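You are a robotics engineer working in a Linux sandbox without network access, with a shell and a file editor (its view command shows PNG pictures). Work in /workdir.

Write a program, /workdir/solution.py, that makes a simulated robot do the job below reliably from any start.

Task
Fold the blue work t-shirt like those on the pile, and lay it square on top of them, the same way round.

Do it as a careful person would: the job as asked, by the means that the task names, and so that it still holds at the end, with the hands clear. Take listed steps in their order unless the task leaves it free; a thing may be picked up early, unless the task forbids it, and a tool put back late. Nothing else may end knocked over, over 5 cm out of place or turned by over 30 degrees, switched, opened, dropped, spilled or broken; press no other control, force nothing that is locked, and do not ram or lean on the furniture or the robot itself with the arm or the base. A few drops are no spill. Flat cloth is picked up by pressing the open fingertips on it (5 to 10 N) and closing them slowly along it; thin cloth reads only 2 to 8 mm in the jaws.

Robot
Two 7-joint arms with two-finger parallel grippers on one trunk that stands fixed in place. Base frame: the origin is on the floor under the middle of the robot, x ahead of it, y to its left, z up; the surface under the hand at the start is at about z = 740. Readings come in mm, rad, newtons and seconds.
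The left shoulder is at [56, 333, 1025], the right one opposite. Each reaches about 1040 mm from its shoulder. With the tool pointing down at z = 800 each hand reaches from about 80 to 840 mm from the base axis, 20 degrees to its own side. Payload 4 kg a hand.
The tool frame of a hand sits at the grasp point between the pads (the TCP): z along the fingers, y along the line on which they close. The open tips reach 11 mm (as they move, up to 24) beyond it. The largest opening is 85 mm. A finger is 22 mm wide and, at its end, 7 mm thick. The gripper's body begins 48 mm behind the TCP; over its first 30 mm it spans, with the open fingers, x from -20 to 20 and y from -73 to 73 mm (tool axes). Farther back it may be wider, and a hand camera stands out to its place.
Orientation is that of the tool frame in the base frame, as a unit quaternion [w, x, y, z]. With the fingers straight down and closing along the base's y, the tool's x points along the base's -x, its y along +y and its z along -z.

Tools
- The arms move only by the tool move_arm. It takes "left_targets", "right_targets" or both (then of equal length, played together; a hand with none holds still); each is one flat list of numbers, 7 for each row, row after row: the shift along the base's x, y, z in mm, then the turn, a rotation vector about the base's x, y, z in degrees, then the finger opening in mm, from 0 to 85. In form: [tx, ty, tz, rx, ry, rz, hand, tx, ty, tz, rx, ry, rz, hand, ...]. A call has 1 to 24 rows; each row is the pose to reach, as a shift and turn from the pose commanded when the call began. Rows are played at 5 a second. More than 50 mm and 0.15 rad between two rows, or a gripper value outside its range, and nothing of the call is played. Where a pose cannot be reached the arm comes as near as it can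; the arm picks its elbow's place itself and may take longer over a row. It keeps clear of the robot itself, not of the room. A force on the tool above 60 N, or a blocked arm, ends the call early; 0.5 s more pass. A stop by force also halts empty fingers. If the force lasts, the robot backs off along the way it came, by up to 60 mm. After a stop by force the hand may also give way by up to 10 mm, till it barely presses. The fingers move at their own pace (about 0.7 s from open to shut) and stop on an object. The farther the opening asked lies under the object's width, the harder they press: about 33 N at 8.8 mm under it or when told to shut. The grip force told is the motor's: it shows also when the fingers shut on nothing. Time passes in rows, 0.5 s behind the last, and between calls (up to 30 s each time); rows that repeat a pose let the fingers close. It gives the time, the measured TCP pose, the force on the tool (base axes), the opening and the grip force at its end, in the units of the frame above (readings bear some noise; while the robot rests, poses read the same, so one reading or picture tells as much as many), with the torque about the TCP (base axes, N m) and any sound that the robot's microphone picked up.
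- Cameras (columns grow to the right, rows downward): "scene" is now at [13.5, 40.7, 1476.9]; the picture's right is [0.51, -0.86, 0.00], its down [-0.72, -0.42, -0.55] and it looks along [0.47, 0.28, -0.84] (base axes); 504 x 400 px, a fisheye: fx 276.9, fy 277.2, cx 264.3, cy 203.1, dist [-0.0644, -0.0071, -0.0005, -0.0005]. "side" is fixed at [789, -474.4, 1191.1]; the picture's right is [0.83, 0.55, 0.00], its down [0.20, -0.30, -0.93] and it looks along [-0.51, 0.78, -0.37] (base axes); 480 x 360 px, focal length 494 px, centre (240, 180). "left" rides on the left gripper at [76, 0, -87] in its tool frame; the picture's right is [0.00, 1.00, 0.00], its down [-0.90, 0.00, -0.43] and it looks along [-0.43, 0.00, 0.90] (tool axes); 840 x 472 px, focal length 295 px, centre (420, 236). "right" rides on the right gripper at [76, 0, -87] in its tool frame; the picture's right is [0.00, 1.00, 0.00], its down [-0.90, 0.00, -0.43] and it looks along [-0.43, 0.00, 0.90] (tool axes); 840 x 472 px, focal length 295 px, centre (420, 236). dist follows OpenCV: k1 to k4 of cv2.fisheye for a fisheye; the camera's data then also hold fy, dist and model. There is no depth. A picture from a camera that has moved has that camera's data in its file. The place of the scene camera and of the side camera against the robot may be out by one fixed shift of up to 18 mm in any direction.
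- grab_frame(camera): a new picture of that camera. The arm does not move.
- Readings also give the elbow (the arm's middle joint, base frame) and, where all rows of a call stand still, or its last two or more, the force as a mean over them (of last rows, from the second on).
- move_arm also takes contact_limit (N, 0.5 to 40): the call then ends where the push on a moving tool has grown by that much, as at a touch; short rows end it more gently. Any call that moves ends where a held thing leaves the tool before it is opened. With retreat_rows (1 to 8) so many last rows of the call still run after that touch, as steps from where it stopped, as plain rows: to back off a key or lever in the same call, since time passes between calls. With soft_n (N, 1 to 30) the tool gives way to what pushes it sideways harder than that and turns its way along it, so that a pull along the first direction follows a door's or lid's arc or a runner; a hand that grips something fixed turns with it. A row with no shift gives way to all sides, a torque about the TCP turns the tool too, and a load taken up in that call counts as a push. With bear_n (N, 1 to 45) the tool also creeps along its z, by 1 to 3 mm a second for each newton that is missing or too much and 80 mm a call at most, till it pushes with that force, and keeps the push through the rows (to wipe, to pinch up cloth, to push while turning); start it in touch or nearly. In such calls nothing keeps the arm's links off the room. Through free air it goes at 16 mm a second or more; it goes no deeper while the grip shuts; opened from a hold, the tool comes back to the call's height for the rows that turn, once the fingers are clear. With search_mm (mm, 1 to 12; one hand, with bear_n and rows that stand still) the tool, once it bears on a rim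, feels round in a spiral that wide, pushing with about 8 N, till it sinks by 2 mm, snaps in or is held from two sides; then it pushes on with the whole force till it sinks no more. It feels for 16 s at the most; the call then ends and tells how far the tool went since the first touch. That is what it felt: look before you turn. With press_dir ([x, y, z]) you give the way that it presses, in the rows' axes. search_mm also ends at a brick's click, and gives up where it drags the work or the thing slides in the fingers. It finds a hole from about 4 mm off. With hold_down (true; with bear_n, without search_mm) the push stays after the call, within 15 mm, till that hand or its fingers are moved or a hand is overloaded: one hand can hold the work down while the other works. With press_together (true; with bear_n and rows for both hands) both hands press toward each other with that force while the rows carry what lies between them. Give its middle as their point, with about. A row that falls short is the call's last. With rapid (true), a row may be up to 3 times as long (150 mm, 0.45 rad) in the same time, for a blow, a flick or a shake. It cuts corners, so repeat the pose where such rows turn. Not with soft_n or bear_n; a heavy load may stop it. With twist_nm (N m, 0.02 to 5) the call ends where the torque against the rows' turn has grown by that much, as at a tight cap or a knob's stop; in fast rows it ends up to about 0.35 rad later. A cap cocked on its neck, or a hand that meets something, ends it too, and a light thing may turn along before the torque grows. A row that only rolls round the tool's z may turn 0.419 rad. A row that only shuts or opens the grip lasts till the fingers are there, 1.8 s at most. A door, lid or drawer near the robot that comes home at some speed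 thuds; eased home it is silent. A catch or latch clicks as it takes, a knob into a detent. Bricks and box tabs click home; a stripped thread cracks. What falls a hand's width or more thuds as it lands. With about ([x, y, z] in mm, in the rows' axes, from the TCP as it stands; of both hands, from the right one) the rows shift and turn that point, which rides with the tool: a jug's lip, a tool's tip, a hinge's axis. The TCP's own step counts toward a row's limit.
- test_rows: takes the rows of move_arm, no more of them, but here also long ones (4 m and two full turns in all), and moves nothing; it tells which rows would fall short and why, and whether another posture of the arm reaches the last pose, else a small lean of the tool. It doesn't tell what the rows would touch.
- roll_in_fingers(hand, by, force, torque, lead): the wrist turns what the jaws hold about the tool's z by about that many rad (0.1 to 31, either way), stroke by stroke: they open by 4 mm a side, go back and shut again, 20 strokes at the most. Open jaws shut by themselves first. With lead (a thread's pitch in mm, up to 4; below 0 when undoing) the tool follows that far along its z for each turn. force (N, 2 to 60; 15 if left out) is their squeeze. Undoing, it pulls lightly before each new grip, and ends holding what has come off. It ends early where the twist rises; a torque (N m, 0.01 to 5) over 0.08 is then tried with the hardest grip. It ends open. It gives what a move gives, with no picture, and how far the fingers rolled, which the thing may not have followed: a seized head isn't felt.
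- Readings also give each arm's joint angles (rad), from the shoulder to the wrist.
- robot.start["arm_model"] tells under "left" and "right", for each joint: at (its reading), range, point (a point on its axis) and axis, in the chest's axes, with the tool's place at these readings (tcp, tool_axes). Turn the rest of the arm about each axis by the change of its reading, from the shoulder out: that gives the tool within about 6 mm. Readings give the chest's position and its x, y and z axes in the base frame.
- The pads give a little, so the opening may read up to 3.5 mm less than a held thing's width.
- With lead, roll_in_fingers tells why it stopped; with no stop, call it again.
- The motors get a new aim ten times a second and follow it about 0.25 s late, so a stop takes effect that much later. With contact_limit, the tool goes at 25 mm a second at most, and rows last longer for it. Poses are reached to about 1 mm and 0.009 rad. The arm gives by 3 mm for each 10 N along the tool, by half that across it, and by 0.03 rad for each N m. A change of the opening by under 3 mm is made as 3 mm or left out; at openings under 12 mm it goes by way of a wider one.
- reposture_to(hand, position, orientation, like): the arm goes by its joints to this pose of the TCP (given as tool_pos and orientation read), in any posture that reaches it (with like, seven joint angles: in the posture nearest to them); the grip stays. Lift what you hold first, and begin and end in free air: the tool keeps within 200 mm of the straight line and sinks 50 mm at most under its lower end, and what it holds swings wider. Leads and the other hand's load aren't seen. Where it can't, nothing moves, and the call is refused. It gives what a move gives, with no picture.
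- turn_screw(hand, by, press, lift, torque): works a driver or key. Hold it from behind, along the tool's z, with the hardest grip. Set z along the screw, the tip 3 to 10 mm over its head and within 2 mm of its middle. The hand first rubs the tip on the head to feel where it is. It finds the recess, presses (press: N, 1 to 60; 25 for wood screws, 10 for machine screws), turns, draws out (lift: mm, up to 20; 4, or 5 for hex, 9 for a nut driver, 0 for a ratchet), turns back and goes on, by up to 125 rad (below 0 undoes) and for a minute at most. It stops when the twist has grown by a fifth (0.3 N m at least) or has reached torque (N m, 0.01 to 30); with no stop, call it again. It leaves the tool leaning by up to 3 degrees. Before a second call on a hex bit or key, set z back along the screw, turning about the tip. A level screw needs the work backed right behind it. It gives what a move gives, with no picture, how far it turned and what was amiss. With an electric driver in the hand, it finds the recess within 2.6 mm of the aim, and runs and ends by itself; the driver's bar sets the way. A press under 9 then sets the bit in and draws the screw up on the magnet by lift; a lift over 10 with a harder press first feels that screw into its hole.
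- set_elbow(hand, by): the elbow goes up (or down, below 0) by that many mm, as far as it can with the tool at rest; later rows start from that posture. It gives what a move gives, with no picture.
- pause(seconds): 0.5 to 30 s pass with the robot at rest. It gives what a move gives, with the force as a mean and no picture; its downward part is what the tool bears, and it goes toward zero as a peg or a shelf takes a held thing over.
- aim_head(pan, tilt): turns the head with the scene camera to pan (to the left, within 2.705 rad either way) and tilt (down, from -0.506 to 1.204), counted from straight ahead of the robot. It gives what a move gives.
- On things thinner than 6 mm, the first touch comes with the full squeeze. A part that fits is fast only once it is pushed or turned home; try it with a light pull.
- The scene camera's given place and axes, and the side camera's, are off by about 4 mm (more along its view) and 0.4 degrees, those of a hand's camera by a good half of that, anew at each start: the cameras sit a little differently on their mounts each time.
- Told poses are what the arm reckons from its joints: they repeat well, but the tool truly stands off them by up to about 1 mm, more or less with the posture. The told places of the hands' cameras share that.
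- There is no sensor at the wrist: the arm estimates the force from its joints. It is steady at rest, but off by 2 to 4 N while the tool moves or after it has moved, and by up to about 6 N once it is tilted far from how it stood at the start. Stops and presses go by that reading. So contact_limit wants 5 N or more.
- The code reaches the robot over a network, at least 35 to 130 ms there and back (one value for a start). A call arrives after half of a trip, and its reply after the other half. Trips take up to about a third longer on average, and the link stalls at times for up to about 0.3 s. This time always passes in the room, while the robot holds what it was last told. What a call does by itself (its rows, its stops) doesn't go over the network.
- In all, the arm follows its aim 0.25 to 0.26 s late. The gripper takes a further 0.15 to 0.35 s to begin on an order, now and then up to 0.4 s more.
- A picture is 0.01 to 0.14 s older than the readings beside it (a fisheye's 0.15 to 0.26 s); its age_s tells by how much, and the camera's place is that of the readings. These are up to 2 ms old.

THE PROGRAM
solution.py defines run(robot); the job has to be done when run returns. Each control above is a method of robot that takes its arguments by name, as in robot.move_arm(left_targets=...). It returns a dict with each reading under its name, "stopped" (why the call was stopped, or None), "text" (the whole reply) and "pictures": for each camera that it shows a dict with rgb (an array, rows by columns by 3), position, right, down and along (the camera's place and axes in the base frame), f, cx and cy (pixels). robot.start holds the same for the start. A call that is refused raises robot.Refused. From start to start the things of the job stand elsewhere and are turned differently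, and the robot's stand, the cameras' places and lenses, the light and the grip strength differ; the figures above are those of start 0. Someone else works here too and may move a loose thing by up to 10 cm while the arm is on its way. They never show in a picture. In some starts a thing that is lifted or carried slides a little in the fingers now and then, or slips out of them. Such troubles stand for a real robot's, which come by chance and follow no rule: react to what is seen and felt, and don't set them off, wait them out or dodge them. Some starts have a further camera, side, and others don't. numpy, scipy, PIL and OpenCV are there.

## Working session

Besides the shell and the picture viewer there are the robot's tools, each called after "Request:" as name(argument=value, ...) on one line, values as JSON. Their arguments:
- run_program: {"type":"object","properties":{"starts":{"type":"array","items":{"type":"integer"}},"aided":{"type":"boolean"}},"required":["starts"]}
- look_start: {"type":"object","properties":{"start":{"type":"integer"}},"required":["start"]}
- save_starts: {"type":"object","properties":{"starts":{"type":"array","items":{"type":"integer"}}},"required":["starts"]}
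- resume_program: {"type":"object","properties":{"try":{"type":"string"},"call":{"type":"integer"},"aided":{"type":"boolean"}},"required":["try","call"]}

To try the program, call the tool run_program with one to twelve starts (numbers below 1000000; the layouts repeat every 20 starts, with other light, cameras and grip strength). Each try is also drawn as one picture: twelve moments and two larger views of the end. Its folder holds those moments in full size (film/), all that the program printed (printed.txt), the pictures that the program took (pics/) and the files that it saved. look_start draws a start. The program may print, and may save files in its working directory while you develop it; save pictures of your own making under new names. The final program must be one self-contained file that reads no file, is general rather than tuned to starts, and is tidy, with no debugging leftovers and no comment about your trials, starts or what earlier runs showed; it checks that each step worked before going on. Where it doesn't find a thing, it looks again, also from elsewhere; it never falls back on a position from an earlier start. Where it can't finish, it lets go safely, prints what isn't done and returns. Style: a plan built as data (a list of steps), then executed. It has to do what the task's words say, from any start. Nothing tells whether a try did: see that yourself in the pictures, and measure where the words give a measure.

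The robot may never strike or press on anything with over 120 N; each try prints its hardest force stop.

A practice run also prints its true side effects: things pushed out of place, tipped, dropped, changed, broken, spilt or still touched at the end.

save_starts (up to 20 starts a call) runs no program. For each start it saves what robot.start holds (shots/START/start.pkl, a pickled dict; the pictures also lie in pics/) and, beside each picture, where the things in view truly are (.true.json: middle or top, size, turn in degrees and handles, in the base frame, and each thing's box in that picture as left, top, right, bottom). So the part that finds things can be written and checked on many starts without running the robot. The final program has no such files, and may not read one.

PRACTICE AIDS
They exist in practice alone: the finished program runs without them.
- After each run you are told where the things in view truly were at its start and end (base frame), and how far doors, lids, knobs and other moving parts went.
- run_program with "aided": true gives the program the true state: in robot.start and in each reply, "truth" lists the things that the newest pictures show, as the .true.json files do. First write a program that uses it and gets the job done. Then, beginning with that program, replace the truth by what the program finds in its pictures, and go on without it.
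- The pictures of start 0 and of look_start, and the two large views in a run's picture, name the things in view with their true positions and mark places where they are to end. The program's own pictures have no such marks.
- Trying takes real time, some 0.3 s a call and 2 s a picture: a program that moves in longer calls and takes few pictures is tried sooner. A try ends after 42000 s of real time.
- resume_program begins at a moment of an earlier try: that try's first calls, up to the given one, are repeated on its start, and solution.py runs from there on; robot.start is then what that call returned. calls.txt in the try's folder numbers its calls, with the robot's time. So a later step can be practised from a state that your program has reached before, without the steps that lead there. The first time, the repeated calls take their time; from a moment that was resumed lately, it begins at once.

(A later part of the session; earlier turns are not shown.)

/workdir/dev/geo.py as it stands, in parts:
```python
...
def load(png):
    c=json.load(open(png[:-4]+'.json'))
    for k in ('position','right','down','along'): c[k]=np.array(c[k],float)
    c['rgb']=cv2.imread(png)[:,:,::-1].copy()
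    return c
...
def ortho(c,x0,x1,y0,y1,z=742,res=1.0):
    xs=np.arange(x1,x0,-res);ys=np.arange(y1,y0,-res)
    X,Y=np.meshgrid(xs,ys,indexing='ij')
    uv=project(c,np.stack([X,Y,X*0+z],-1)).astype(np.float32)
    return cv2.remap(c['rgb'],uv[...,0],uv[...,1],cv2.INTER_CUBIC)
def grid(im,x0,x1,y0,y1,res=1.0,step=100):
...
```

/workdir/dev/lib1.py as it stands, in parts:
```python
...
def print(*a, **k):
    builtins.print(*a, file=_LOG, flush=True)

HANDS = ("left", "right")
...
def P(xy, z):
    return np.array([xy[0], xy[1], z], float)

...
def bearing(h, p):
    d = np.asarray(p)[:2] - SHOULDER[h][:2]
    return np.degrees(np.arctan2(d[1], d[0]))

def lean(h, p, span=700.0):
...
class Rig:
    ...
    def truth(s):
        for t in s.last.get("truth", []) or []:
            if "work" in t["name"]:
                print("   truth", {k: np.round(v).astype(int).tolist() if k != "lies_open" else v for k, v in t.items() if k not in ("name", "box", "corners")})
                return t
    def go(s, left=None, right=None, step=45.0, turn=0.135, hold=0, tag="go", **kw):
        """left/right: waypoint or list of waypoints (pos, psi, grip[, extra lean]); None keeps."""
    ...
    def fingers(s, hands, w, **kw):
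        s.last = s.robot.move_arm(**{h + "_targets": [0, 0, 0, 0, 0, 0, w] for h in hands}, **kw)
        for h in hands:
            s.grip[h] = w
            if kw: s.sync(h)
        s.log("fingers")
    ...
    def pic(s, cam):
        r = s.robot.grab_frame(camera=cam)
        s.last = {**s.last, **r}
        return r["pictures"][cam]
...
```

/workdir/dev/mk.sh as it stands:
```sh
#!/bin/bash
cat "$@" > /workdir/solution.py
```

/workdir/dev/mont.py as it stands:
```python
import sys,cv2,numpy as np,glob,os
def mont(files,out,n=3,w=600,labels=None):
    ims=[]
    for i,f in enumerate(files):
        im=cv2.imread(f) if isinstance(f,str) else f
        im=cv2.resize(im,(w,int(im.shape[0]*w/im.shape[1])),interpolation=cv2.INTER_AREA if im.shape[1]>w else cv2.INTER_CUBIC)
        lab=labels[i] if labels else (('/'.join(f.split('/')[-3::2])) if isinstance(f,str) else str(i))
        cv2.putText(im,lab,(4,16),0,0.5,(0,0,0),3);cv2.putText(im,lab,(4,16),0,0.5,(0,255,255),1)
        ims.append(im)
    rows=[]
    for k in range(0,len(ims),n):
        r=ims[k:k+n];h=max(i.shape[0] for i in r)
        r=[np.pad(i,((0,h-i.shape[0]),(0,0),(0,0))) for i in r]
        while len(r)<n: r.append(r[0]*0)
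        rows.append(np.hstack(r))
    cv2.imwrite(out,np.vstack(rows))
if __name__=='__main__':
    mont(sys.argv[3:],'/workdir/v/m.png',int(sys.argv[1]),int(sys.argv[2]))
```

View /workdir/v/m.png

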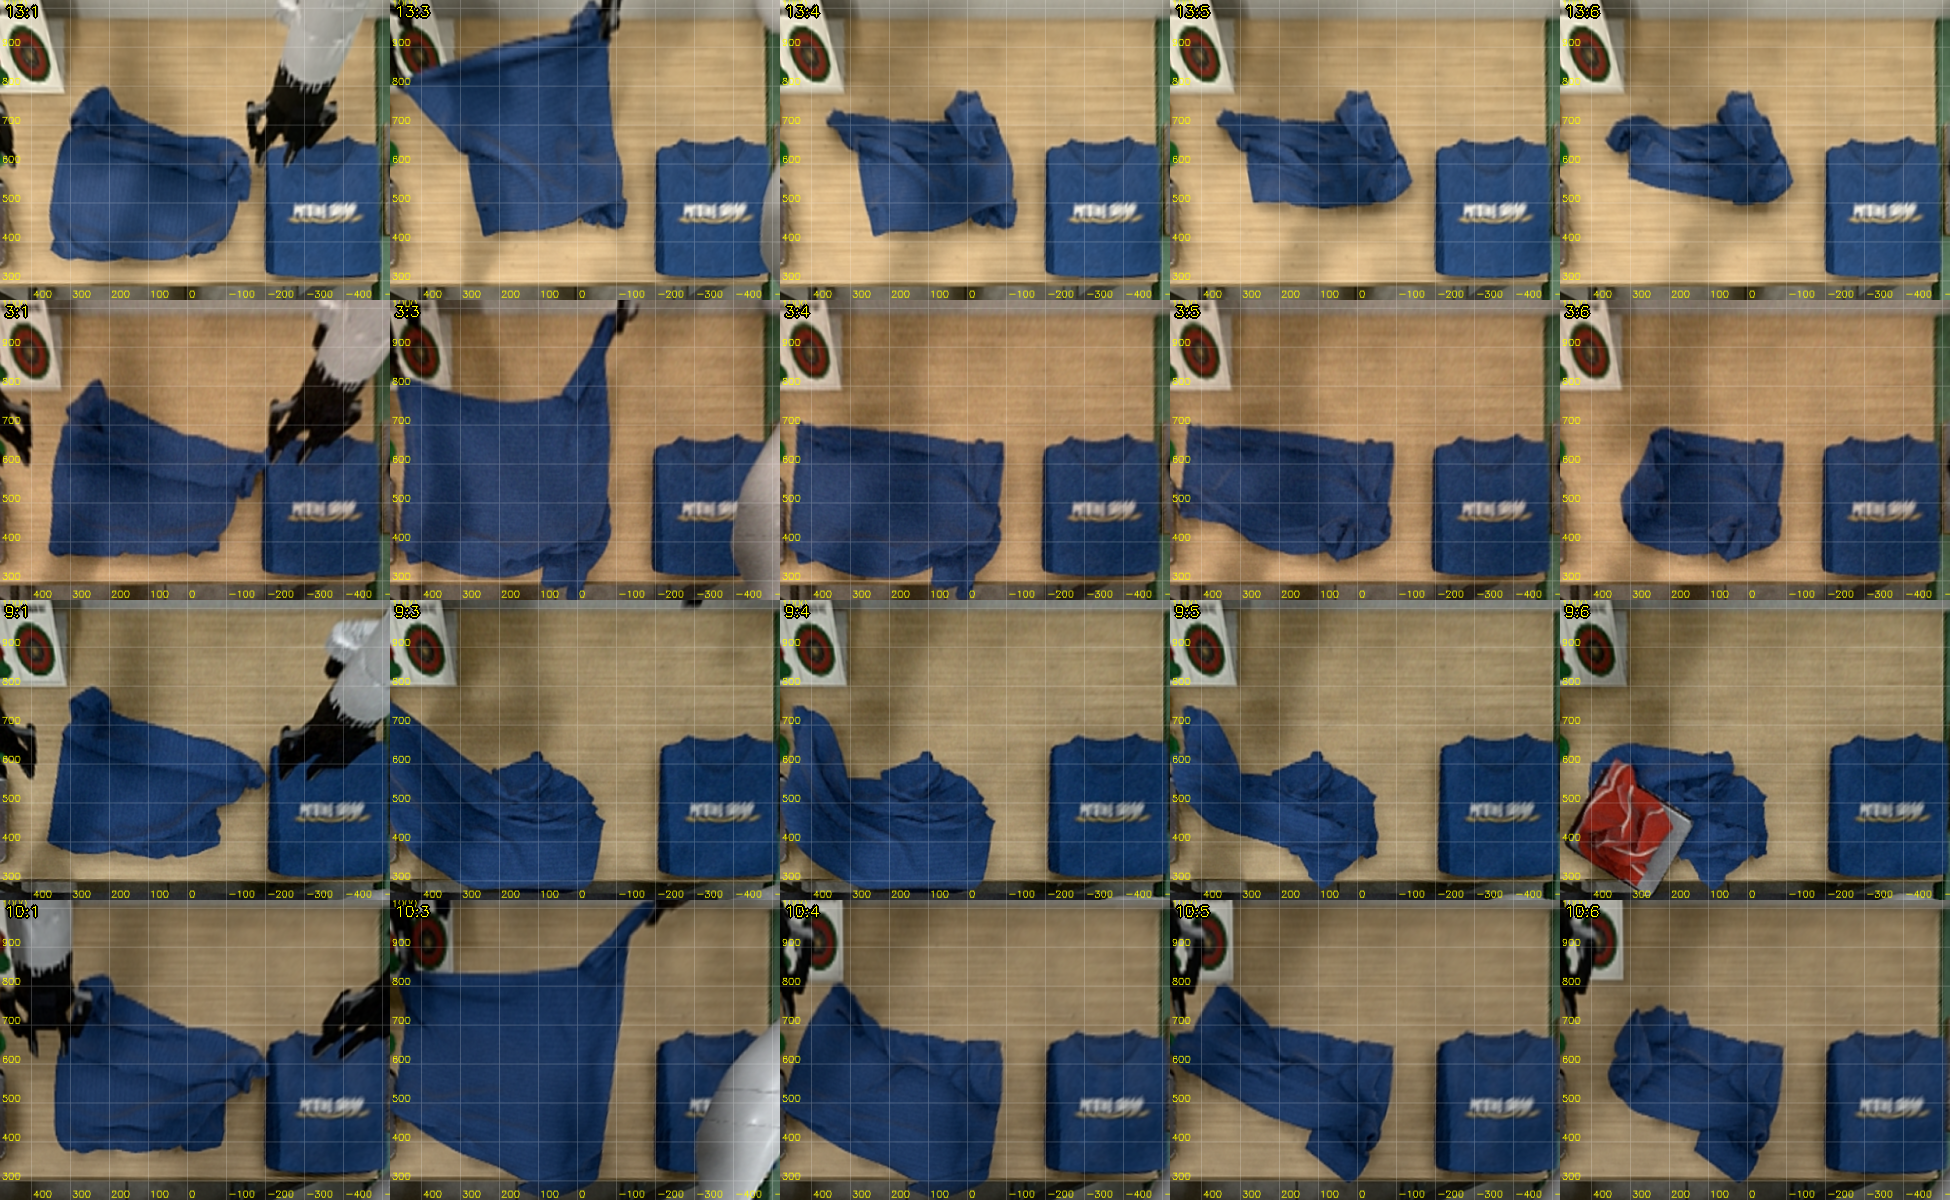

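```bash
cd /workdir; cut -c1-110 runs/007_start12/calls.txt | sed -n '14,30p'; grep -n "truth\|lay2\|lift\|fingers" runs/007_start12/log.txt | sed -n '3,12p' | cut -c1-250; grep truth runs/007_start4/log.txt | sed -n 2p; python3 - <<'E'
import sys,glob; sys.path.insert(0,'/workdir/dev')
from geo import *; from mont import mont
ims=[]
for k,dx,dy in((12,0,-100),(4,-100,-100)):
    fs=sorted(glob.glob(f'/workdir/runs/007_start{k}/pics/*_scene.png'))
    c=load(fs[3]); c['position']=c['position']-[dx,dy,0]
    ims.append(grid(ortho(c,280,1000,-320,400,745,1.0),280,1000,-320,400,1.0,50))
mont(ims,'/workdir/v/m.png',2,720)
E
```

```text
14 52.3 s move_arm
15 52.5 s grab_frame
16 58.9 s move_arm
17 59.8 s move_arm
18 59.8 s grab_frame
19 62.8 s move_arm
20 65.0 s move_arm
21 66.3 s move_arm
22 67.2 s move_arm
23 70.4 s move_arm
24 70.4 s grab_frame
25 74.4 s move_arm
26 79.9 s move_arm
27 83.3 s move_arm
28 84.6 s move_arm
29 85.7 s move_arm
30 89.4 s move_arm
10:   truth {'centre': [620, 0, 753], 'top_z': 825, 'own_corners': [[386, -196, 742], [388, 207, 742], [668, 250, 750], [680, -256, 741]], 'lies_open': 0.54, 'neck': [642, 64, 742]}
12:[fingers] real 743 t 46.3  | l [399, 194, 768] F [-0.8, -0.9, 6.4] w 3.6 g 4.5 | r [400, -182, 768] F [3.6, -1.6, 5.7] w 6.0 g 6.9
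13:[lift] real 929 t 52.3  | l [930, 99, 1428] F [-1.0, -0.5, 0.5] w 2.0 g 24.0 | r [928, -318, 1426] F [2.3, 0.1, 2.0] w 4.8 g 3.7
14:[lay2] real 1097 t 58.9  | l [358, 157, 814] F [-0.6, -1.2, -1.7] w 2.0 g 24.0 | r [357, -260, 812] F [1.7, 0.6, -0.1] w 3.2 g 24.0
15:[lay2] real 1125 t 59.8  | l [330, 159, 784] F [-1.8, -0.9, 0.4] w 2.0 g 24.1 | r [328, -259, 783] F [2.6, 0.3, 0.0] w 3.2 g 24.2
16:   truth {'centre': [631, -57, 746], 'top_z': 774, 'own_corners': [[314, -268, 743], [313, 136, 748], [798, 161, 741], [791, -296, 744]], 'lies_open': 0.85, 'neck': [934, -56, 742]}
19:[fingers] real 1324 t 66.3  | l [330, 21, 777] F [-1.9, -1.3, 0.3] w 31.6 g 0.0 | r [327, -120, 775] F [2.4, 0.0, 1.3] w 32.0 g 0.0
22:   truth {'centre': [611, -58, 747], 'top_z': 790, 'own_corners': [[303, -147, 756], [300, 56, 747], [771, 149, 741], [759, -285, 744]], 'lies_open': 0.71, 'neck': [915, -52, 742]}
24:[fingers] real 1540 t 79.9  | l [399, 301, 1099] F [-0.1, -0.4, -0.1] w 32.0 g 0.0 | r [791, -254, 767] F [1.3, 0.3, 6.6] w 4.4 g 7.9
26:[fingers] real 1673 t 84.6  | l [399, 301, 1099] F [-1.1, -0.9, -0.8] w 32.0 g 0.0 | r [793, -114, 774] F [2.1, 0.2, 1.0] w 32.0 g 0.2
   truth {'centre': [553, -79, 747], 'top_z': 781, 'own_corners': [[209, -274, 760], [226, 163, 774], [760, 135, 756], [710, -324, 741]], 'lies_open': 0.85, 'neck': [855, -85, 742]}
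```

View /workdir/v/m.png

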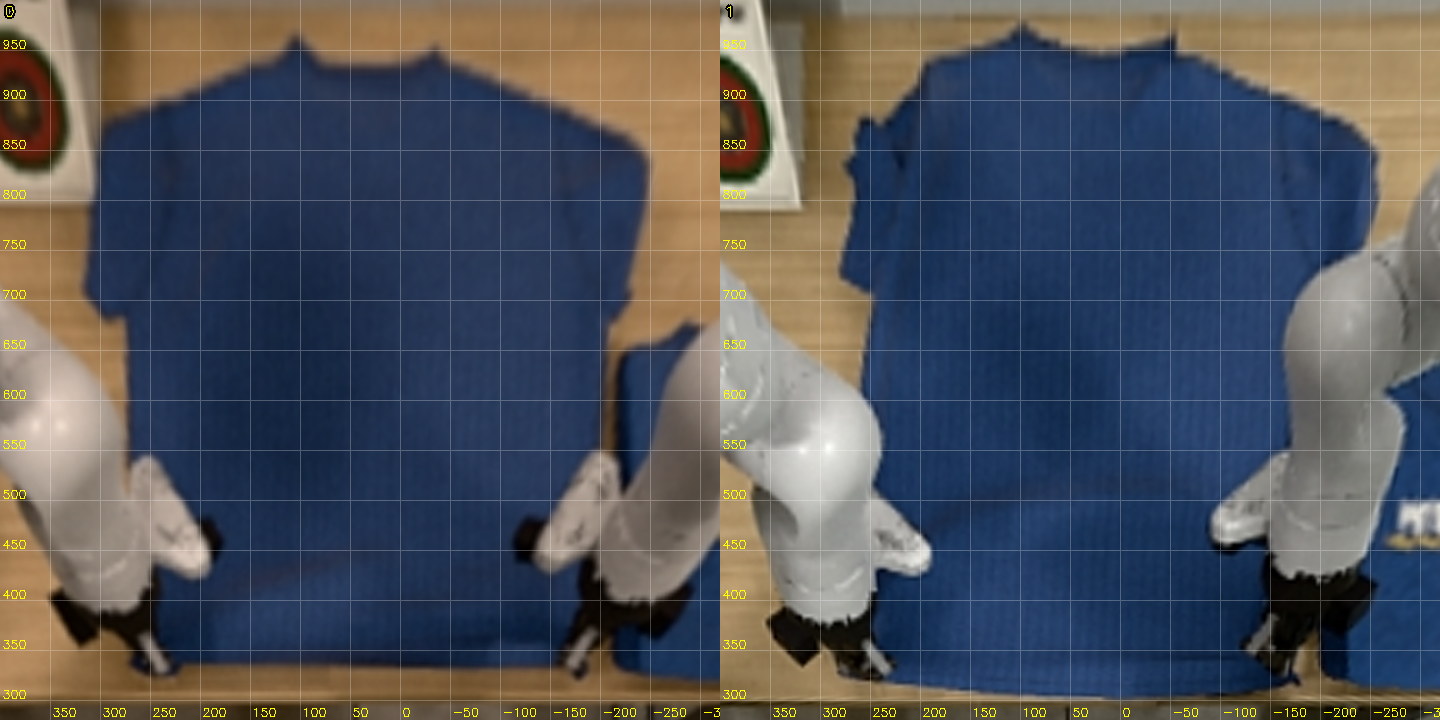

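```bash
cd /workdir; grep -n " 117\.\| 101\." runs/007_start4/calls.txt; cd dev; python3 - <<'E'
s=open('lib1.py').read()
s+='''
def unit(v):
    v = np.asarray(v, float); return v / np.linalg.norm(v)

def corners(t):
    return [np.array(c[:2], float) for c in t["own_corners"]] + [np.array(t["neck"][:2], float)]

def over(p, q, h, z=778, z0=768):
    p, q = np.asarray(p)[:2], np.asarray(q)[:2]
    return [(P(p + (q - p) * s, z0 + (z - z0) * s + h * k),) for s, k in ((0.12, 0.45), (0.35, 0.9), (0.55, 1.0), (0.8, 0.65), (1.0, 0.0))]

def release(g, hands, w=32, up=90):
    g.fingers(hands, w)
    g.go(**{h: (g.pos[h] + [0, 0, up],) for h in hands}, tag="up")

def pinch(g, spots, w=34, z=740, force=6, talk=False):
    g.go(**{h: [(np.r_[g.pos[h][:2], max(g.pos[h][2], z + 130)],), (P(xy, z + 130), psi, w, 0), (P(xy, z + 32), psi, w)] for h, (xy, psi) in spots.items()}, tag="down")
    g.fingers(spots, w, bear_n=force, press_dir=[0, 0, -1])
    if talk: print(g.last["text"])
    g.fingers(spots, 0, bear_n=force, press_dir=[0, 0, -1])
    if talk: print(g.last["text"])

def view(g, p, h="right", park=None):
    b = bearing(h, p)
    kw = {h: [(np.r_[g.pos[h][:2], max(g.pos[h][2], 900)],), (p, b, 85, max(0, 25 - lean(h, p)))]}
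    if park is not None:
        o = "left" if h == "right" else "right"
        kw[o] = [(np.r_[g.pos[o][:2], max(g.pos[o][2], 900)],), (park, 0, None, 0)]
    g.go(**kw, tag="view")
    g.pic(h)
    return g.truth()
'''
open('lib2.py','w').write(s)
E
cat > e6.py <<'E'

def sides(g):
    dx, dy = 0, -100
    T = lambda x, y, z: np.array([x + dx, y + dy, z], float)
    V = lambda: view(g, T(560, 0, 1230), park=T(380, 480, 1100))
    g.go(left=(T(330, 258, 792), 70), right=(T(330, -158, 792), -70))
    g.go(left=over(T(330, 258, 0), T(330, 120, 0), 50, z0=790), right=over(T(330, -158, 0), T(330, -25, 0), 50, z0=790), step=30, tag="corners")
    release(g, HANDS)
    b, a, A, B, N = corners(V())
    u = unit((a + b) / 2 - N); l = np.array([u[1], -u[0]]); l *= np.sign(l[1])
    for s, uu, pv in ((1, 232, 248), (1, 110, 235), (-1, 125, 255), (-1, 235, 225)):
        p = N + u * uu + l * s * pv
        q = p - l * s * 2 * (pv - 138)
        pinch(g, {"right": (p, bearing("right", p))}, talk=uu == 232)
        g.go(right=(g.pos["right"] + [0, 0, 8],)); g.fingers(["right"], 0)
        g.go(right=over(p, q, 0.9 * (pv - 138)), step=30, tag="sleeve")
        release(g, ["right"])
        V()

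def carry(g):
    dx, dy = -100, -100
    T = lambda x, y, z: np.array([x + dx, y + dy, z], float)
    view(g, T(640, 0, 1200))
    p = np.array([530.0, -70.0]); toward = np.array([1.0, 0])
    pinch(g, {"right": (p, 90)}, 50, 748, talk=True)
    g.go(right=[(P(p + toward * 30, 850),), (P(p + toward * 120, 1000),)], tag="carry"); g.pic("scene")
    g.go(right=[(P(p + toward * 150, 1180),), (T(620, -352, 1190), -90)], hold=3, tag="carry")
    g.pic("scene"); g.pic("side")
    g.go(right=[(T(660, -352, 1170),), (T(650, -352, 1140),), (T(560, -352, 1075),), (T(380, -352, 880),), (T(320, -352, 815),)], step=35, tag="lay")
    release(g, ["right"], 45, 120)
    view(g, T(430, -352, 1150))

def run(robot):
    g = Rig(robot)
    (sides if robot.start["t"] < 100 else carry)(g)
E
bash mk.sh lib2.py e6.py; python3 dry.py 12
```

```text
37:37 101.2 s move_arm
38:38 101.3 s grab_frame
44:44 117.1 s move_arm
45:45 117.2 s grab_frame
12 ok 67.39999999999998
```

Request:
resume_program(try="007_start12", call=18, aided=true)

```text
start 12: the program ran to its end; ended at 142 s after 46 calls; force stops 0; side effects: none; picture: runs/008_start12/film.png
truly, at the start (base frame, mm): blue work t-shirt middle [497.0, 15.0, 777.0], its own corners (two of the hem, then the upper outer ends) [[391.0, 18.0, 742.0], [505.0, 48.0, 742.0], [459.0, 156.0, 741.0], [430.0, -17.0, 741.0]], the middle of its top edge [637.0, 66.0, 742.0], 14% lying open; red towel middle [482.0, 497.0, 767.0], its own corners [[453.0, 518.0, 745.0], [409.0, 395.0, 745.0], [559.0, 453.0, 768.0], [577.0, 615.0, 741.0]], 25% lying open; brush pot middle [636.0, 395.0, 765.0], turned -90.0 degrees; steel tray middle [447.0, 487.0, 752.0], turned -90.0 degrees
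truly, at the end (base frame, mm): blue work t-shirt middle [602.0, -59.0, 750.0], its own corners (two of the hem, then the upper outer ends) [[334.0, -124.0, 750.0], [322.0, 34.0, 752.0], [665.0, 59.0, 758.0], [777.0, -155.0, 767.0]], the middle of its top edge [906.0, -56.0, 742.0], 52% lying open; red towel middle [482.0, 497.0, 767.0], its own corners [[453.0, 518.0, 745.0], [409.0, 395.0, 745.0], [559.0, 453.0, 768.0], [577.0, 615.0, 741.0]], 25% lying open; steel tray middle [447.0, 487.0, 752.0], turned -90.0 degrees; brush pot middle [636.0, 395.0, 765.0], turned -90.0 degrees; pot strainer middle [620.0, 491.0, 760.0], turned -90.0 degrees
```

Request:
resume_program(try="007_start4", call=45, aided=true)

```text
start 4: the program ran to its end; ended at 146 s after 16 calls; force stops 0; side effects: none; picture: runs/009_start4/film.png
truly, at the start (base frame, mm): blue work t-shirt middle [431.0, -20.0, 777.0], its own corners (two of the hem, then the upper outer ends) [[344.0, -82.0, 742.0], [418.0, 11.0, 742.0], [317.0, 70.0, 741.0], [397.0, -86.0, 741.0]], the middle of its top edge [513.0, 103.0, 742.0], 14% lying open; brush pot middle [536.0, 395.0, 765.0], turned -90.0 degrees; pot brush middle [634.0, 405.0, 802.0], turned -90.0 degrees; folded blue t-shirt middle [381.0, -452.0, 769.0], turned -89.0 degrees; folded blue t-shirt middle [398.0, -447.0, 749.0], turned -91.0 degrees; red towel middle [382.0, 497.0, 767.0], its own corners [[353.0, 518.0, 745.0], [309.0, 395.0, 745.0], [459.0, 453.0, 768.0], [477.0, 615.0, 741.0]], 25% lying open; brush block middle [634.0, 405.0, 753.0], turned -90.0 degrees; pot strainer middle [520.0, 491.0, 760.0], turned -90.0 degrees
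truly, at the end (base frame, mm): blue work t-shirt middle [674.0, -79.0, 755.0], its own corners (two of the hem, then the upper outer ends) [[749.0, -102.0, 745.0], [794.0, -11.0, 794.0], [761.0, -36.0, 753.0], [707.0, -254.0, 741.0]], the middle of its top edge [854.0, -83.0, 742.0], 29% lying open; folded blue t-shirt middle [381.0, -452.0, 769.0], turned -89.0 degrees; red towel middle [382.0, 497.0, 767.0], its own corners [[353.0, 518.0, 745.0], [309.0, 395.0, 745.0], [459.0, 453.0, 768.0], [477.0, 615.0, 741.0]], 25% lying open; steel tray middle [347.0, 487.0, 752.0], turned -90.0 degrees; folded blue t-shirt middle [398.0, -447.0, 749.0], turned -91.0 degrees; brush pot middle [536.0, 395.0, 765.0], turned -90.0 degrees; planet gear middle [352.0, -656.0, 762.0], turned -90.0 degrees; pot strainer middle [520.0, 491.0, 760.0], turned -90.0 degrees
```

```bash
ls -lt --time-style=full-iso /workdir/runs | head -4
```

```text
total 156
drwxr-xr-x 4 agent agent 4096 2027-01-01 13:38:27.277802813 +0000 009_start4
drwxr-xr-x 4 agent agent 4096 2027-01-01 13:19:58.765756058 +0000 008_start12
drwxr-xr-x 4 agent agent 4096 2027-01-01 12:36:11.793645257 +0000 007_start8
```

```bash
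cd /workdir; cat > dev/views.py <<'E'
import sys,glob; sys.path.insert(0,'/workdir/dev')
from geo import *; from mont import mont
OFF = {0:(0,0),1:(0,-400),2:(-50,-150),3:(0,-100),4:(-100,-100),5:(-100,-100),6:(-50,-450),7:(-50,-350),8:(0,0),9:(-100,-100),10:(0,-300),11:(0,0),12:(0,-100),13:(0,0),14:(-100,-100),15:(50,-550),16:(-100,-100),17:(0,0),18:(-100,-400),19:(-100,-450)}
# usage: views.py cols width y0 y1 file...
n,w,y0,y1=map(int,sys.argv[1:5]); ims=[];lab=[]
for f in sys.argv[5:]:
    k=int(f.split('_start')[1].split('/')[0]); dx,dy=OFF[k%20]
    c=load(f); c['position']=c['position']-[dx,dy,0]
    o=ortho(c,270,1010,y0,y1,748,1.0); o=np.clip(255*(o/255.)**0.75,0,255).astype(np.uint8)
    ims.append(grid(o,270,1010,y0,y1,1.0)); lab.append(f'{k}:'+f.split('/')[-1][:-4])
mont(ims,'/workdir/v/m.png',n,w,lab)
E
ls runs/008_start12/pics/*.png runs/009_start4/pics/*.png; python3 dev/views.py 5 400 -300 360 $(ls runs/008_start12/pics/*_right.png | tail -5); grep -v "^\[\(up\|view\|down\)" runs/008_start12/log.txt | cut -c1-330 | head -48; cat runs/009_start4/log.txt | grep "^\[" | cut -c1-230
```

```text
runs/008_start12/pics/026_scene.png
runs/008_start12/pics/034_right.png
runs/008_start12/pics/046_right.png
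runs/008_start12/pics/059_right.png
runs/008_start12/pics/071_right.png
runs/008_start12/pics/083_right.png
runs/009_start4/pics/063_scene.png
runs/009_start4/pics/065_right.png
runs/009_start4/pics/071_scene.png
runs/009_start4/pics/075_scene.png
runs/009_start4/pics/076_side.png
runs/009_start4/pics/082_right.png
[go] real 53 t 63.9  | l [330, 158, 792] F [-1.1, -3.6, -0.3] w 2.0 g 23.6 | r [331, -257, 792] F [2.0, 1.7, -1.0] w 3.2 g 23.8
[corners] real 83 t 66.2  | l [330, 20, 778] F [-0.6, 1.5, 3.5] w 2.0 g 23.8 | r [330, -124, 778] F [3.2, -1.8, 2.0] w 3.2 g 24.0
[fingers] real 119 t 68.7  | l [331, 20, 778] F [-0.5, 0.0, 1.7] w 31.6 g 0.1 | r [329, -125, 778] F [4.3, 0.7, 0.2] w 32.0 g 0.1
   truth {'centre': [604, -64, 748], 'top_z': 787, 'own_corners': [[334, -124, 750], [322, 35, 752], [766, 147, 741], [745, -291, 744]], 'lies_open': 0.7, 'neck': [905, -62, 742]}
[fingers] real 140 t 77.7  | l [380, 381, 1100] F [-0.3, -0.7, -0.6] w 32.0 g 0.1 | r [680, 193, 770] F [1.0, -0.4, 2.2] w 34.1 g 0.1
t: 77.7
left_tool_pos: [379.9, 380.7, 1100.0]
left_orientation: [0.0, 1.0, -0.002, -0.001]
left_wrist_force: [-0.3, -0.7, -0.6]
left_moment: [0.0, -0.07, -0.12]
left_grip_width: 32.0
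left_finger_force: 0.1
left_joint angles: [0.731, 0.01, 0.918, 1.677, -0.009, 1.459, 0.19]
left_elbow: [73.1, 329.0, 1445.1]
right_tool_pos: [679.7, 193.3, 770.5]
right_orientation: [-0.062, 0.923, 0.336, 0.178]
right_wrist_force: [1.0, -0.4, 2.2]
right_moment: [0.01, 0.24, -0.08]
right_grip_width: 34.1
right_finger_force: 0.1
right_joint angles: [0.794, 1.25, 0.332, 0.661, -0.379, 0.885, 0.14]
right_elbow: [344.9, -48.9, 1155.2]
right joints allow a turn about the tool's z of: [3.316, -3.142]
chest position: [0.0, -0.0, 1024.7]
chest axes: [[1.0, 0.0, 0.0], [0.0, 1.0, 0.0], [0.0, 0.0, 1.0]]
head pan, tilt: [0.0, 0.902]
[fingers] real 156 t 79.7  | l [380, 381, 1100] F [-0.1, -0.8, -0.6] w 32.0 g 0.0 | r [680, 194, 769] F [0.6, -0.8, 6.0] w 2.0 g 24.1
t: 79.7
left_tool_pos: [379.8, 380.6, 1100.1]
left_orientation: [0.0, 1.0, -0.002, -0.001]
left_wrist_force: [-0.1, -0.8, -0.6]
left_moment: [-0.03, -0.06, -0.15]
left_grip_width: 32.0
left_finger_force: 0.0
left_joint angles: [0.731, 0.01, 0.918, 1.677, -0.009, 1.459, 0.19]
left_elbow: [73.1, 329.0, 1445.1]
right_tool_pos: [680.0, 193.8, 769.2]
right_orientation: [-0.062, 0.923, 0.336, 0.178]
right_wrist_force: [0.6, -0.8, 6.0]
right_moment: [-0.02, 0.33, -0.02]
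right_grip_width: 2.0
right_finger_force: 24.1
right_joint angles: [0.792, 1.253, 0.332, 0.66, -0.379, 0.883, 0.14]
right_elbow: [345.0, -49.1, 1154.0]
right joints allow a turn about the tool's z of: [3.316, -3.142]
chest position: [-0.1, -0.0, 1024.7]
chest axes: [[1.0, 0.0, 0.0001], [0.0, 1.0, 0.0], [-0.0001, 0.0, 1.0]]
head pan, tilt: [0.0, 0.902]
[view] real 2 t 120.0  | l [300, 301, 1097] F [0.3, 0.0, -0.1] w 32.0 g 0.0 | r [540, -99, 1200] F [-1.4, 0.1, -2.2] w 85.2 g 0.1
[down] real 4 t 123.4  | l [300, 301, 1097] F [0.5, -0.1, -0.3] w 32.0 g 0.1 | r [530, -70, 780] F [-0.1, 2.4, -1.1] w 50.1 g 0.1
[fingers] real 5 t 124.1  | l [300, 301, 1097] F [0.6, -0.1, -0.1] w 32.0 g 0.0 | r [530, -70, 777] F [-0.4, 1.9, -0.9] w 50.1 g 0.0
[fingers] real 16 t 125.7  | l [300, 301, 1097] F [0.5, -0.2, -0.4] w 32.0 g 0.0 | r [530, -70, 776] F [-0.2, 1.6, -1.0] w 0.0 g 27.2
[carry] real 25 t 127.5  | l [300, 301, 1097] F [0.5, -0.2, -0.3] w 32.0 g 0.0 | r [650, -70, 1000] F [0.4, 1.3, -1.0] w 0.0 g 27.5
[carry] real 30 t 132.9  | l [300, 301, 1097] F [0.0, 1.6, 0.4] w 32.0 g 0.0 | r [553, -372, 1189] F [-2.9, 2.5, -0.1] w 0.0 g 27.6
[carry] real 32 t 135.0  | l [300, 301, 1097] F [0.6, 0.5, 0.5] w 32.0 g 0.1 | r [520, -452, 1190] F [-0.5, 0.8, 0.2] w 0.0 g 26.8
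[lay] real 37 t 139.5  | l [300, 301, 1097] F [0.6, 0.4, 1.1] w 32.0 g 0.0 | r [219, -452, 815] F [-0.9, -0.5, -1.0] w 0.0 g 27.7
[fingers] real 38 t 140.9  | l [300, 301, 1097] F [0.7, 0.4, 1.1] w 32.0 g 0.0 | r [220, -452, 815] F [-0.8, -0.3, -1.5] w 45.2 g 0.0
[up] real 39 t 142.0  | l [300, 301, 1097] F [1.4, 0.7, 0.9] w 32.0 g 0.0 | r [220, -452, 935] F [0.7, 0.8, 0.1] w 45.2 g 0.2
[view] real 41 t 145.5  | l [300, 301, 1097] F [0.6, 0.3, 0.9] w 32.0 g 0.1 | r [329, -452, 1149] F [-2.7, 1.1, 1.0] w 85.2 g 0.0
```

View /workdir/v/m.png

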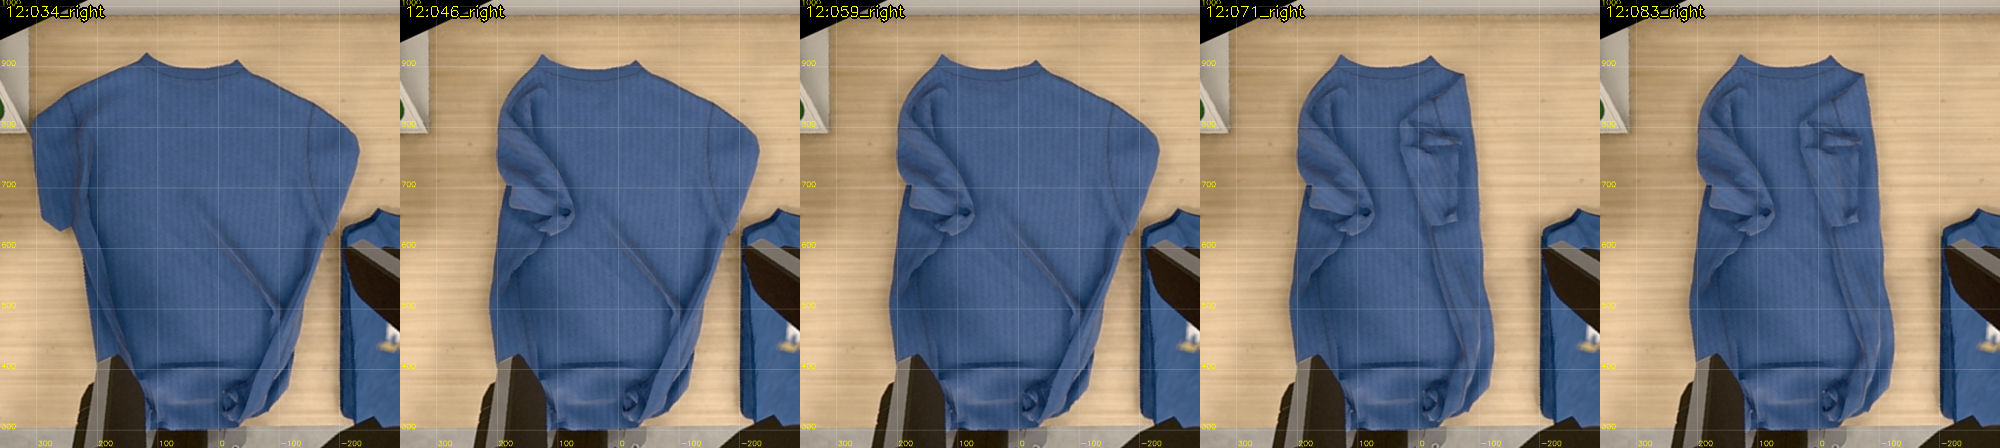

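```bash
cd /workdir/dev; python3 - <<'E'
s=open('lib2.py').read()
a=s.index('def pinch(g, spots'); b=s.index('def view(')
s=s[:a]+'''def pinch(g, spots, w=34, z=740, force=6, talk=False, top=0):
    g.go(**{h: [(np.r_[g.pos[h][:2], max(g.pos[h][2], z + 130)],), (P(xy, z + 130), psi, w, 0), (P(xy, z + 38 + top), psi, w)] for h, (xy, psi) in spots.items()}, tag="down")
    for h, (xy, psi) in spots.items():
        g.go(**{h: (P(xy, z + 8),)}, contact_limit=5, step=10, tag="touch")
    g.fingers(spots, 0, bear_n=force, press_dir=[0, 0, -1])

'''+s[b:]
open('lib2.py','w').write(s)
E
sed -i 's/50, 748, talk=True/50, 740, top=10/' e6.py; bash mk.sh lib2.py e6.py; python3 dry.py 12; grep "^\[" ../runs/008_start12/log.txt | cut -c1-170 | sed -n '8,30p' | awk '{$1=$1};1' | sed 's/| l .*| r/| r/'
```

```text
12 ok 69.39999999999998
[fingers] real 156 t 79.7 | r [680, 194, 769] F [0.6, -0.8, 6.0] w 2.0 g 24.1
[go] real 165 t 80.4 | r [680, 193, 774] F [0.9, 0.1, 0.2] w 2.0 g 23.9
[fingers] real 174 t 81.2 | r [680, 193, 774] F [0.9, 0.2, 0.1] w 2.0 g 23.7
[sleeve] real 210 t 84.4 | r [674, -27, 776] F [1.8, 1.6, 1.2] w 2.0 g 23.3
[fingers] real 227 t 85.8 | r [674, -27, 775] F [1.7, 1.5, 0.8] w 32.0 g 0.1
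[up] real 237 t 86.7 | r [674, -27, 866] F [0.8, 0.8, -0.2] w 32.0 g 0.1
[view] real 248 t 89.9 | r [561, -100, 1227] F [1.3, -0.9, 0.6] w 84.8 g 0.0
[down] real 252 t 93.9 | r [803, 176, 769] F [0.7, -2.0, 2.0] w 34.1 g 0.0
[fingers] real 253 t 94.6 | r [802, 177, 767] F [1.1, -0.7, 2.5] w 34.1 g 0.1
[fingers] real 254 t 96.0 | r [802, 176, 766] F [1.2, -0.6, 2.9] w 0.0 g 18.5
[go] real 255 t 97.5 | r [802, 176, 775] F [2.0, -1.5, 1.1] w 0.0 g 18.3
[fingers] real 255 t 98.2 | r [802, 176, 775] F [1.9, -1.6, 1.3] w 0.0 g 18.9
[sleeve] real 260 t 101.3 | r [796, -19, 779] F [1.4, -1.6, 0.8] w 0.0 g 18.6
[fingers] real 261 t 102.7 | r [796, -18, 779] F [1.1, -1.6, 0.7] w 32.0 g 0.0
[up] real 262 t 104.4 | r [796, -19, 868] F [0.3, 0.5, 0.6] w 32.0 g 0.1
[view] real 264 t 107.3 | r [560, -101, 1230] F [1.5, -1.2, 0.3] w 85.2 g 0.0
[down] real 278 t 111.7 | r [772, -314, 772] F [1.7, -1.5, -0.1] w 33.5 g 0.1
[fingers] real 284 t 112.4 | r [772, -314, 770] F [2.5, -0.8, 1.0] w 33.5 g 0.1
[fingers] real 314 t 114.8 | r [773, -314, 768] F [2.6, -1.4, 6.2] w 2.3 g 24.1
[go] real 325 t 115.5 | r [773, -314, 773] F [1.4, 0.2, 1.0] w 2.3 g 23.4
[fingers] real 335 t 116.3 | r [772, -314, 772] F [1.0, 0.0, 0.8] w 2.3 g 24.0
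[sleeve] real 374 t 119.6 | r [778, -79, 774] F [1.7, -1.2, -0.1] w 2.3 g 23.4
[fingers] real 386 t 120.8 | r [778, -79, 774] F [1.6, -0.6, -0.4] w 32.0 g 0.1
```

Request:
resume_program(try="007_start4", call=45, aided=true)

```text
start 4: the program ran to its end; ended at 148 s after 16 calls; force stops 0; side effects: none; picture: runs/010_start4/film.png
truly, at the start (base frame, mm): blue work t-shirt middle [431.0, -20.0, 777.0], its own corners (two of the hem, then the upper outer ends) [[344.0, -82.0, 742.0], [418.0, 11.0, 742.0], [317.0, 70.0, 741.0], [397.0, -86.0, 741.0]], the middle of its top edge [513.0, 103.0, 742.0], 14% lying open; brush pot middle [536.0, 395.0, 765.0], turned -90.0 degrees; pot brush middle [634.0, 405.0, 802.0], turned -90.0 degrees; folded blue t-shirt middle [381.0, -452.0, 769.0], turned -89.0 degrees; folded blue t-shirt middle [398.0, -447.0, 749.0], turned -91.0 degrees; red towel middle [382.0, 497.0, 767.0], its own corners [[353.0, 518.0, 745.0], [309.0, 395.0, 745.0], [459.0, 453.0, 768.0], [477.0, 615.0, 741.0]], 25% lying open; brush block middle [634.0, 405.0, 753.0], turned -90.0 degrees; pot strainer middle [520.0, 491.0, 760.0], turned -90.0 degrees
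truly, at the end (base frame, mm): blue work t-shirt middle [420.0, -462.0, 805.0], its own corners (two of the hem, then the upper outer ends) [[519.0, -400.0, 795.0], [516.0, -566.0, 781.0], [578.0, -489.0, 779.0], [572.0, -430.0, 783.0]], the middle of its top edge [486.0, -433.0, 781.0], 22% lying open; folded blue t-shirt middle [381.0, -452.0, 769.0], turned -89.0 degrees; red towel middle [382.0, 497.0, 767.0], its own corners [[353.0, 518.0, 745.0], [309.0, 395.0, 745.0], [459.0, 453.0, 768.0], [477.0, 615.0, 741.0]], 25% lying open; folded blue t-shirt middle [398.0, -447.0, 749.0], turned -91.0 degrees; steel tray middle [347.0, 487.0, 752.0], turned -90.0 degrees; brush pot middle [536.0, 395.0, 765.0], turned -90.0 degrees; planet gear middle [352.0, -656.0, 762.0], turned -90.0 degrees; pot strainer middle [520.0, 491.0, 760.0], turned -90.0 degrees
```

```bash
cd /workdir; grep "^\[" runs/010_start4/log.txt | sed 's/| l .*| r/| r/' | cut -c1-200 | head -7; python3 dev/mont.py 3 560 $(ls runs/010_start4/pics/*.png | tail -5)
```

```text
[view] real 2 t 120.0  | r [540, -99, 1200] F [-1.4, 0.1, -2.2] w 85.2 g 0.1
[down] real 4 t 123.2  | r [531, -69, 789] F [-1.4, 1.4, -0.1] w 50.1 g 0.0
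[touch] real 15 t 125.1 stopped in row 4 (right hand): the force on the tool changed by as much as  | r [531, -69, 765] F [-0.8, 3.2, 1.1] w 50.4 g 0.0
[fingers] real 33 t 126.7  | r [532, -68, 768] F [0.0, 3.0, 5.8] w 3.6 g 34.1
[carry] real 53 t 128.4  | r [648, -71, 996] F [-1.4, 1.6, -1.9] w 3.6 g 33.4
[carry] real 99 t 133.8  | r [552, -373, 1184] F [-1.6, 0.9, 0.4] w 3.2 g 34.2
[carry] real 114 t 136.0  | r [519, -453, 1186] F [-0.9, 1.9, -1.7] w 3.2 g 33.3
```

View /workdir/v/m.png

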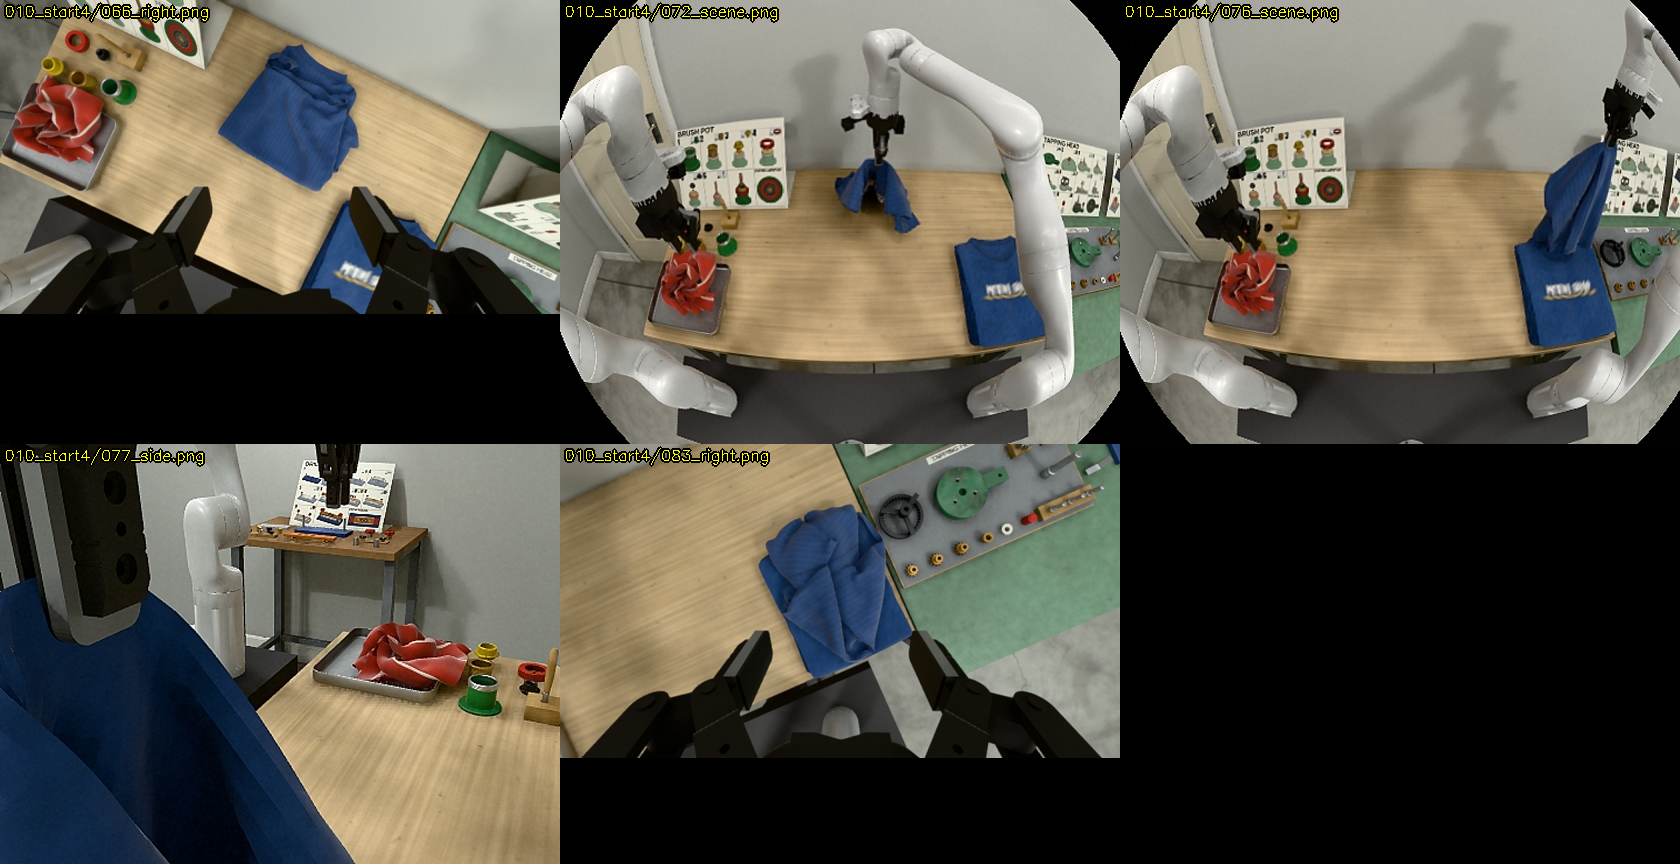

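```bash
cd /workdir/dev; cat > e7.py <<'E'

def run(robot):
    g = Rig(robot)
    dx, dy = -100, -100
    T = lambda x, y, z: np.array([x + dx, y + dy, z], float)
    V = lambda: view(g, T(520, 0, 1230))
    p = T(650, 20, 0)[:2]
    g.go(right=[(P(p, 900), 0, 85, 0), (P(p, 785),)])
    g.go(right=(P(p, 740),), contact_limit=5, step=10, tag="touch")
    g.go(right=(g.pos["right"] + [-240, 0, 0],), step=15, bear_n=4, tag="slide")
    g.go(right=(g.pos["right"] + [0, 0, 100],))
    t = V()
    c = np.array(t["centre"][:2])
    p = c + [-10, 135]
    pinch(g, {"left": (p, 0)}, 50, 740, top=10)
    g.go(left=(P(p + [0, 130], 772),), step=20, tag="drag")
    release(g, ["left"], 40)
    view(g, T(430, 0, 1230), park=T(380, 480, 1100))
E
bash mk.sh lib2.py e7.py; python3 dry.py 4
```

```text
4 ok 30.800000000000004
```

Request:
resume_program(try="007_start4", call=45, aided=true)

```text
start 4: the program ran to its end; ended at 146 s after 14 calls; force stops 0; side effects: none; picture: runs/011_start4/film.png
truly, at the start (base frame, mm): blue work t-shirt middle [431.0, -20.0, 777.0], its own corners (two of the hem, then the upper outer ends) [[344.0, -82.0, 742.0], [418.0, 11.0, 742.0], [317.0, 70.0, 741.0], [397.0, -86.0, 741.0]], the middle of its top edge [513.0, 103.0, 742.0], 14% lying open; brush pot middle [536.0, 395.0, 765.0], turned -90.0 degrees; pot brush middle [634.0, 405.0, 802.0], turned -90.0 degrees; folded blue t-shirt middle [381.0, -452.0, 769.0], turned -89.0 degrees; folded blue t-shirt middle [398.0, -447.0, 749.0], turned -91.0 degrees; red towel middle [382.0, 497.0, 767.0], its own corners [[353.0, 518.0, 745.0], [309.0, 395.0, 745.0], [459.0, 453.0, 768.0], [477.0, 615.0, 741.0]], 25% lying open; brush block middle [634.0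, 405.0, 753.0], turned -90.0 degrees; pot strainer middle [520.0, 491.0, 760.0], turned -90.0 degrees
truly, at the end (base frame, mm): blue work t-shirt middle [443.0, 52.0, 755.0], its own corners (two of the hem, then the upper outer ends) [[519.0, 30.0, 746.0], [567.0, 129.0, 795.0], [533.0, 95.0, 753.0], [495.0, -138.0, 742.0]], the middle of its top edge [625.0, 46.0, 742.0], 30% lying open; red towel middle [382.0, 497.0, 767.0], its own corners [[353.0, 518.0, 745.0], [309.0, 395.0, 745.0], [459.0, 453.0, 768.0], [477.0, 615.0, 741.0]], 25% lying open; steel tray middle [347.0, 487.0, 752.0], turned -90.0 degrees; brush pot middle [536.0, 395.0, 765.0], turned -90.0 degrees; pot strainer middle [520.0, 491.0, 760.0], turned -90.0 degrees
```

```bash
cd /workdir; cat runs/011_start4/log.txt | cut -c1-220 | head -12; python3 dev/views.py 3 600 -300 460 runs/010_start4/pics/066_right.png $(ls runs/011_start4/pics/*_right.png | tail -2)
```

```text
[go] real 2 t 120.5  | l [300, 301, 1097] F [0.3, -0.3, 0.2] w 32.0 g 0.0 | r [551, -79, 785] F [-0.7, 1.0, 0.3] w 85.2 g 0.1
[touch] real 15 t 122.7 stopped in row 5 (right hand): the force on the tool changed by as much as  | l [300, 301, 1097] F [0.1, 0.1, 0.0] w 32.0 g 0.1 | r [551, -79, 756] F [-1.5, 1.7, 2.3] w 85.2 g 0.2
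[slide] real 52 t 126.5  | l [300, 301, 1097] F [-0.1, 0.0, 0.0] w 32.0 g 0.0 | r [311, -80, 755] F [1.9, 0.7, 4.5] w 85.2 g 0.1
[go] real 63 t 127.6  | l [300, 301, 1097] F [-0.2, -0.2, -0.1] w 32.0 g 0.0 | r [310, -80, 854] F [0.7, 2.2, -0.7] w 85.2 g 0.1
[view] real 66 t 130.9  | l [300, 301, 1097] F [0.8, -0.6, -1.5] w 32.0 g 0.1 | r [419, -100, 1228] F [-1.6, 0.2, 0.4] w 85.2 g 0.1
   truth {'centre': [444, -78, 755], 'top_z': 803, 'own_corners': [[519, -99, 746], [569, -9, 794], [530, -38, 753], [481, -249, 741]], 'lies_open': 0.3, 'neck': [630, -82, 742]}
[down] real 76 t 134.5  | l [434, 57, 787] F [0.6, 0.2, 0.9] w 51.2 g 0.1 | r [419, -100, 1228] F [-2.7, 0.3, 1.2] w 85.2 g 0.1
[touch] real 99 t 136.1 stopped in row 3 (left hand): the force on the tool changed by as much as w | l [435, 56, 773] F [-0.5, -0.4, 4.6] w 51.2 g 0.5 | r [419, -100, 1228] F [-2.4, 0.5, 0.7] w 85.2 g 0.1
[fingers] real 135 t 138.5  | l [435, 55, 774] F [1.1, -2.4, 5.2] w 5.6 g 21.8 | r [419, -100, 1228] F [-2.4, 0.6, 0.7] w 85.2 g 0.0
[drag] real 168 t 140.4  | l [435, 185, 774] F [1.6, -4.1, 11.5] w 5.6 g 22.2 | r [419, -100, 1228] F [-2.3, 0.6, 0.7] w 85.2 g 0.0
[fingers] real 204 t 142.9  | l [434, 184, 776] F [0.8, 0.9, 1.5] w 40.4 g 0.0 | r [419, -100, 1228] F [-2.6, 0.7, 0.6] w 85.2 g 0.0
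[up] real 215 t 143.9  | l [434, 188, 859] F [1.3, -0.3, -0.5] w 40.8 g 0.0 | r [419, -100, 1228] F [-2.7, 0.9, 0.6] w 85.2 g 0.1
```

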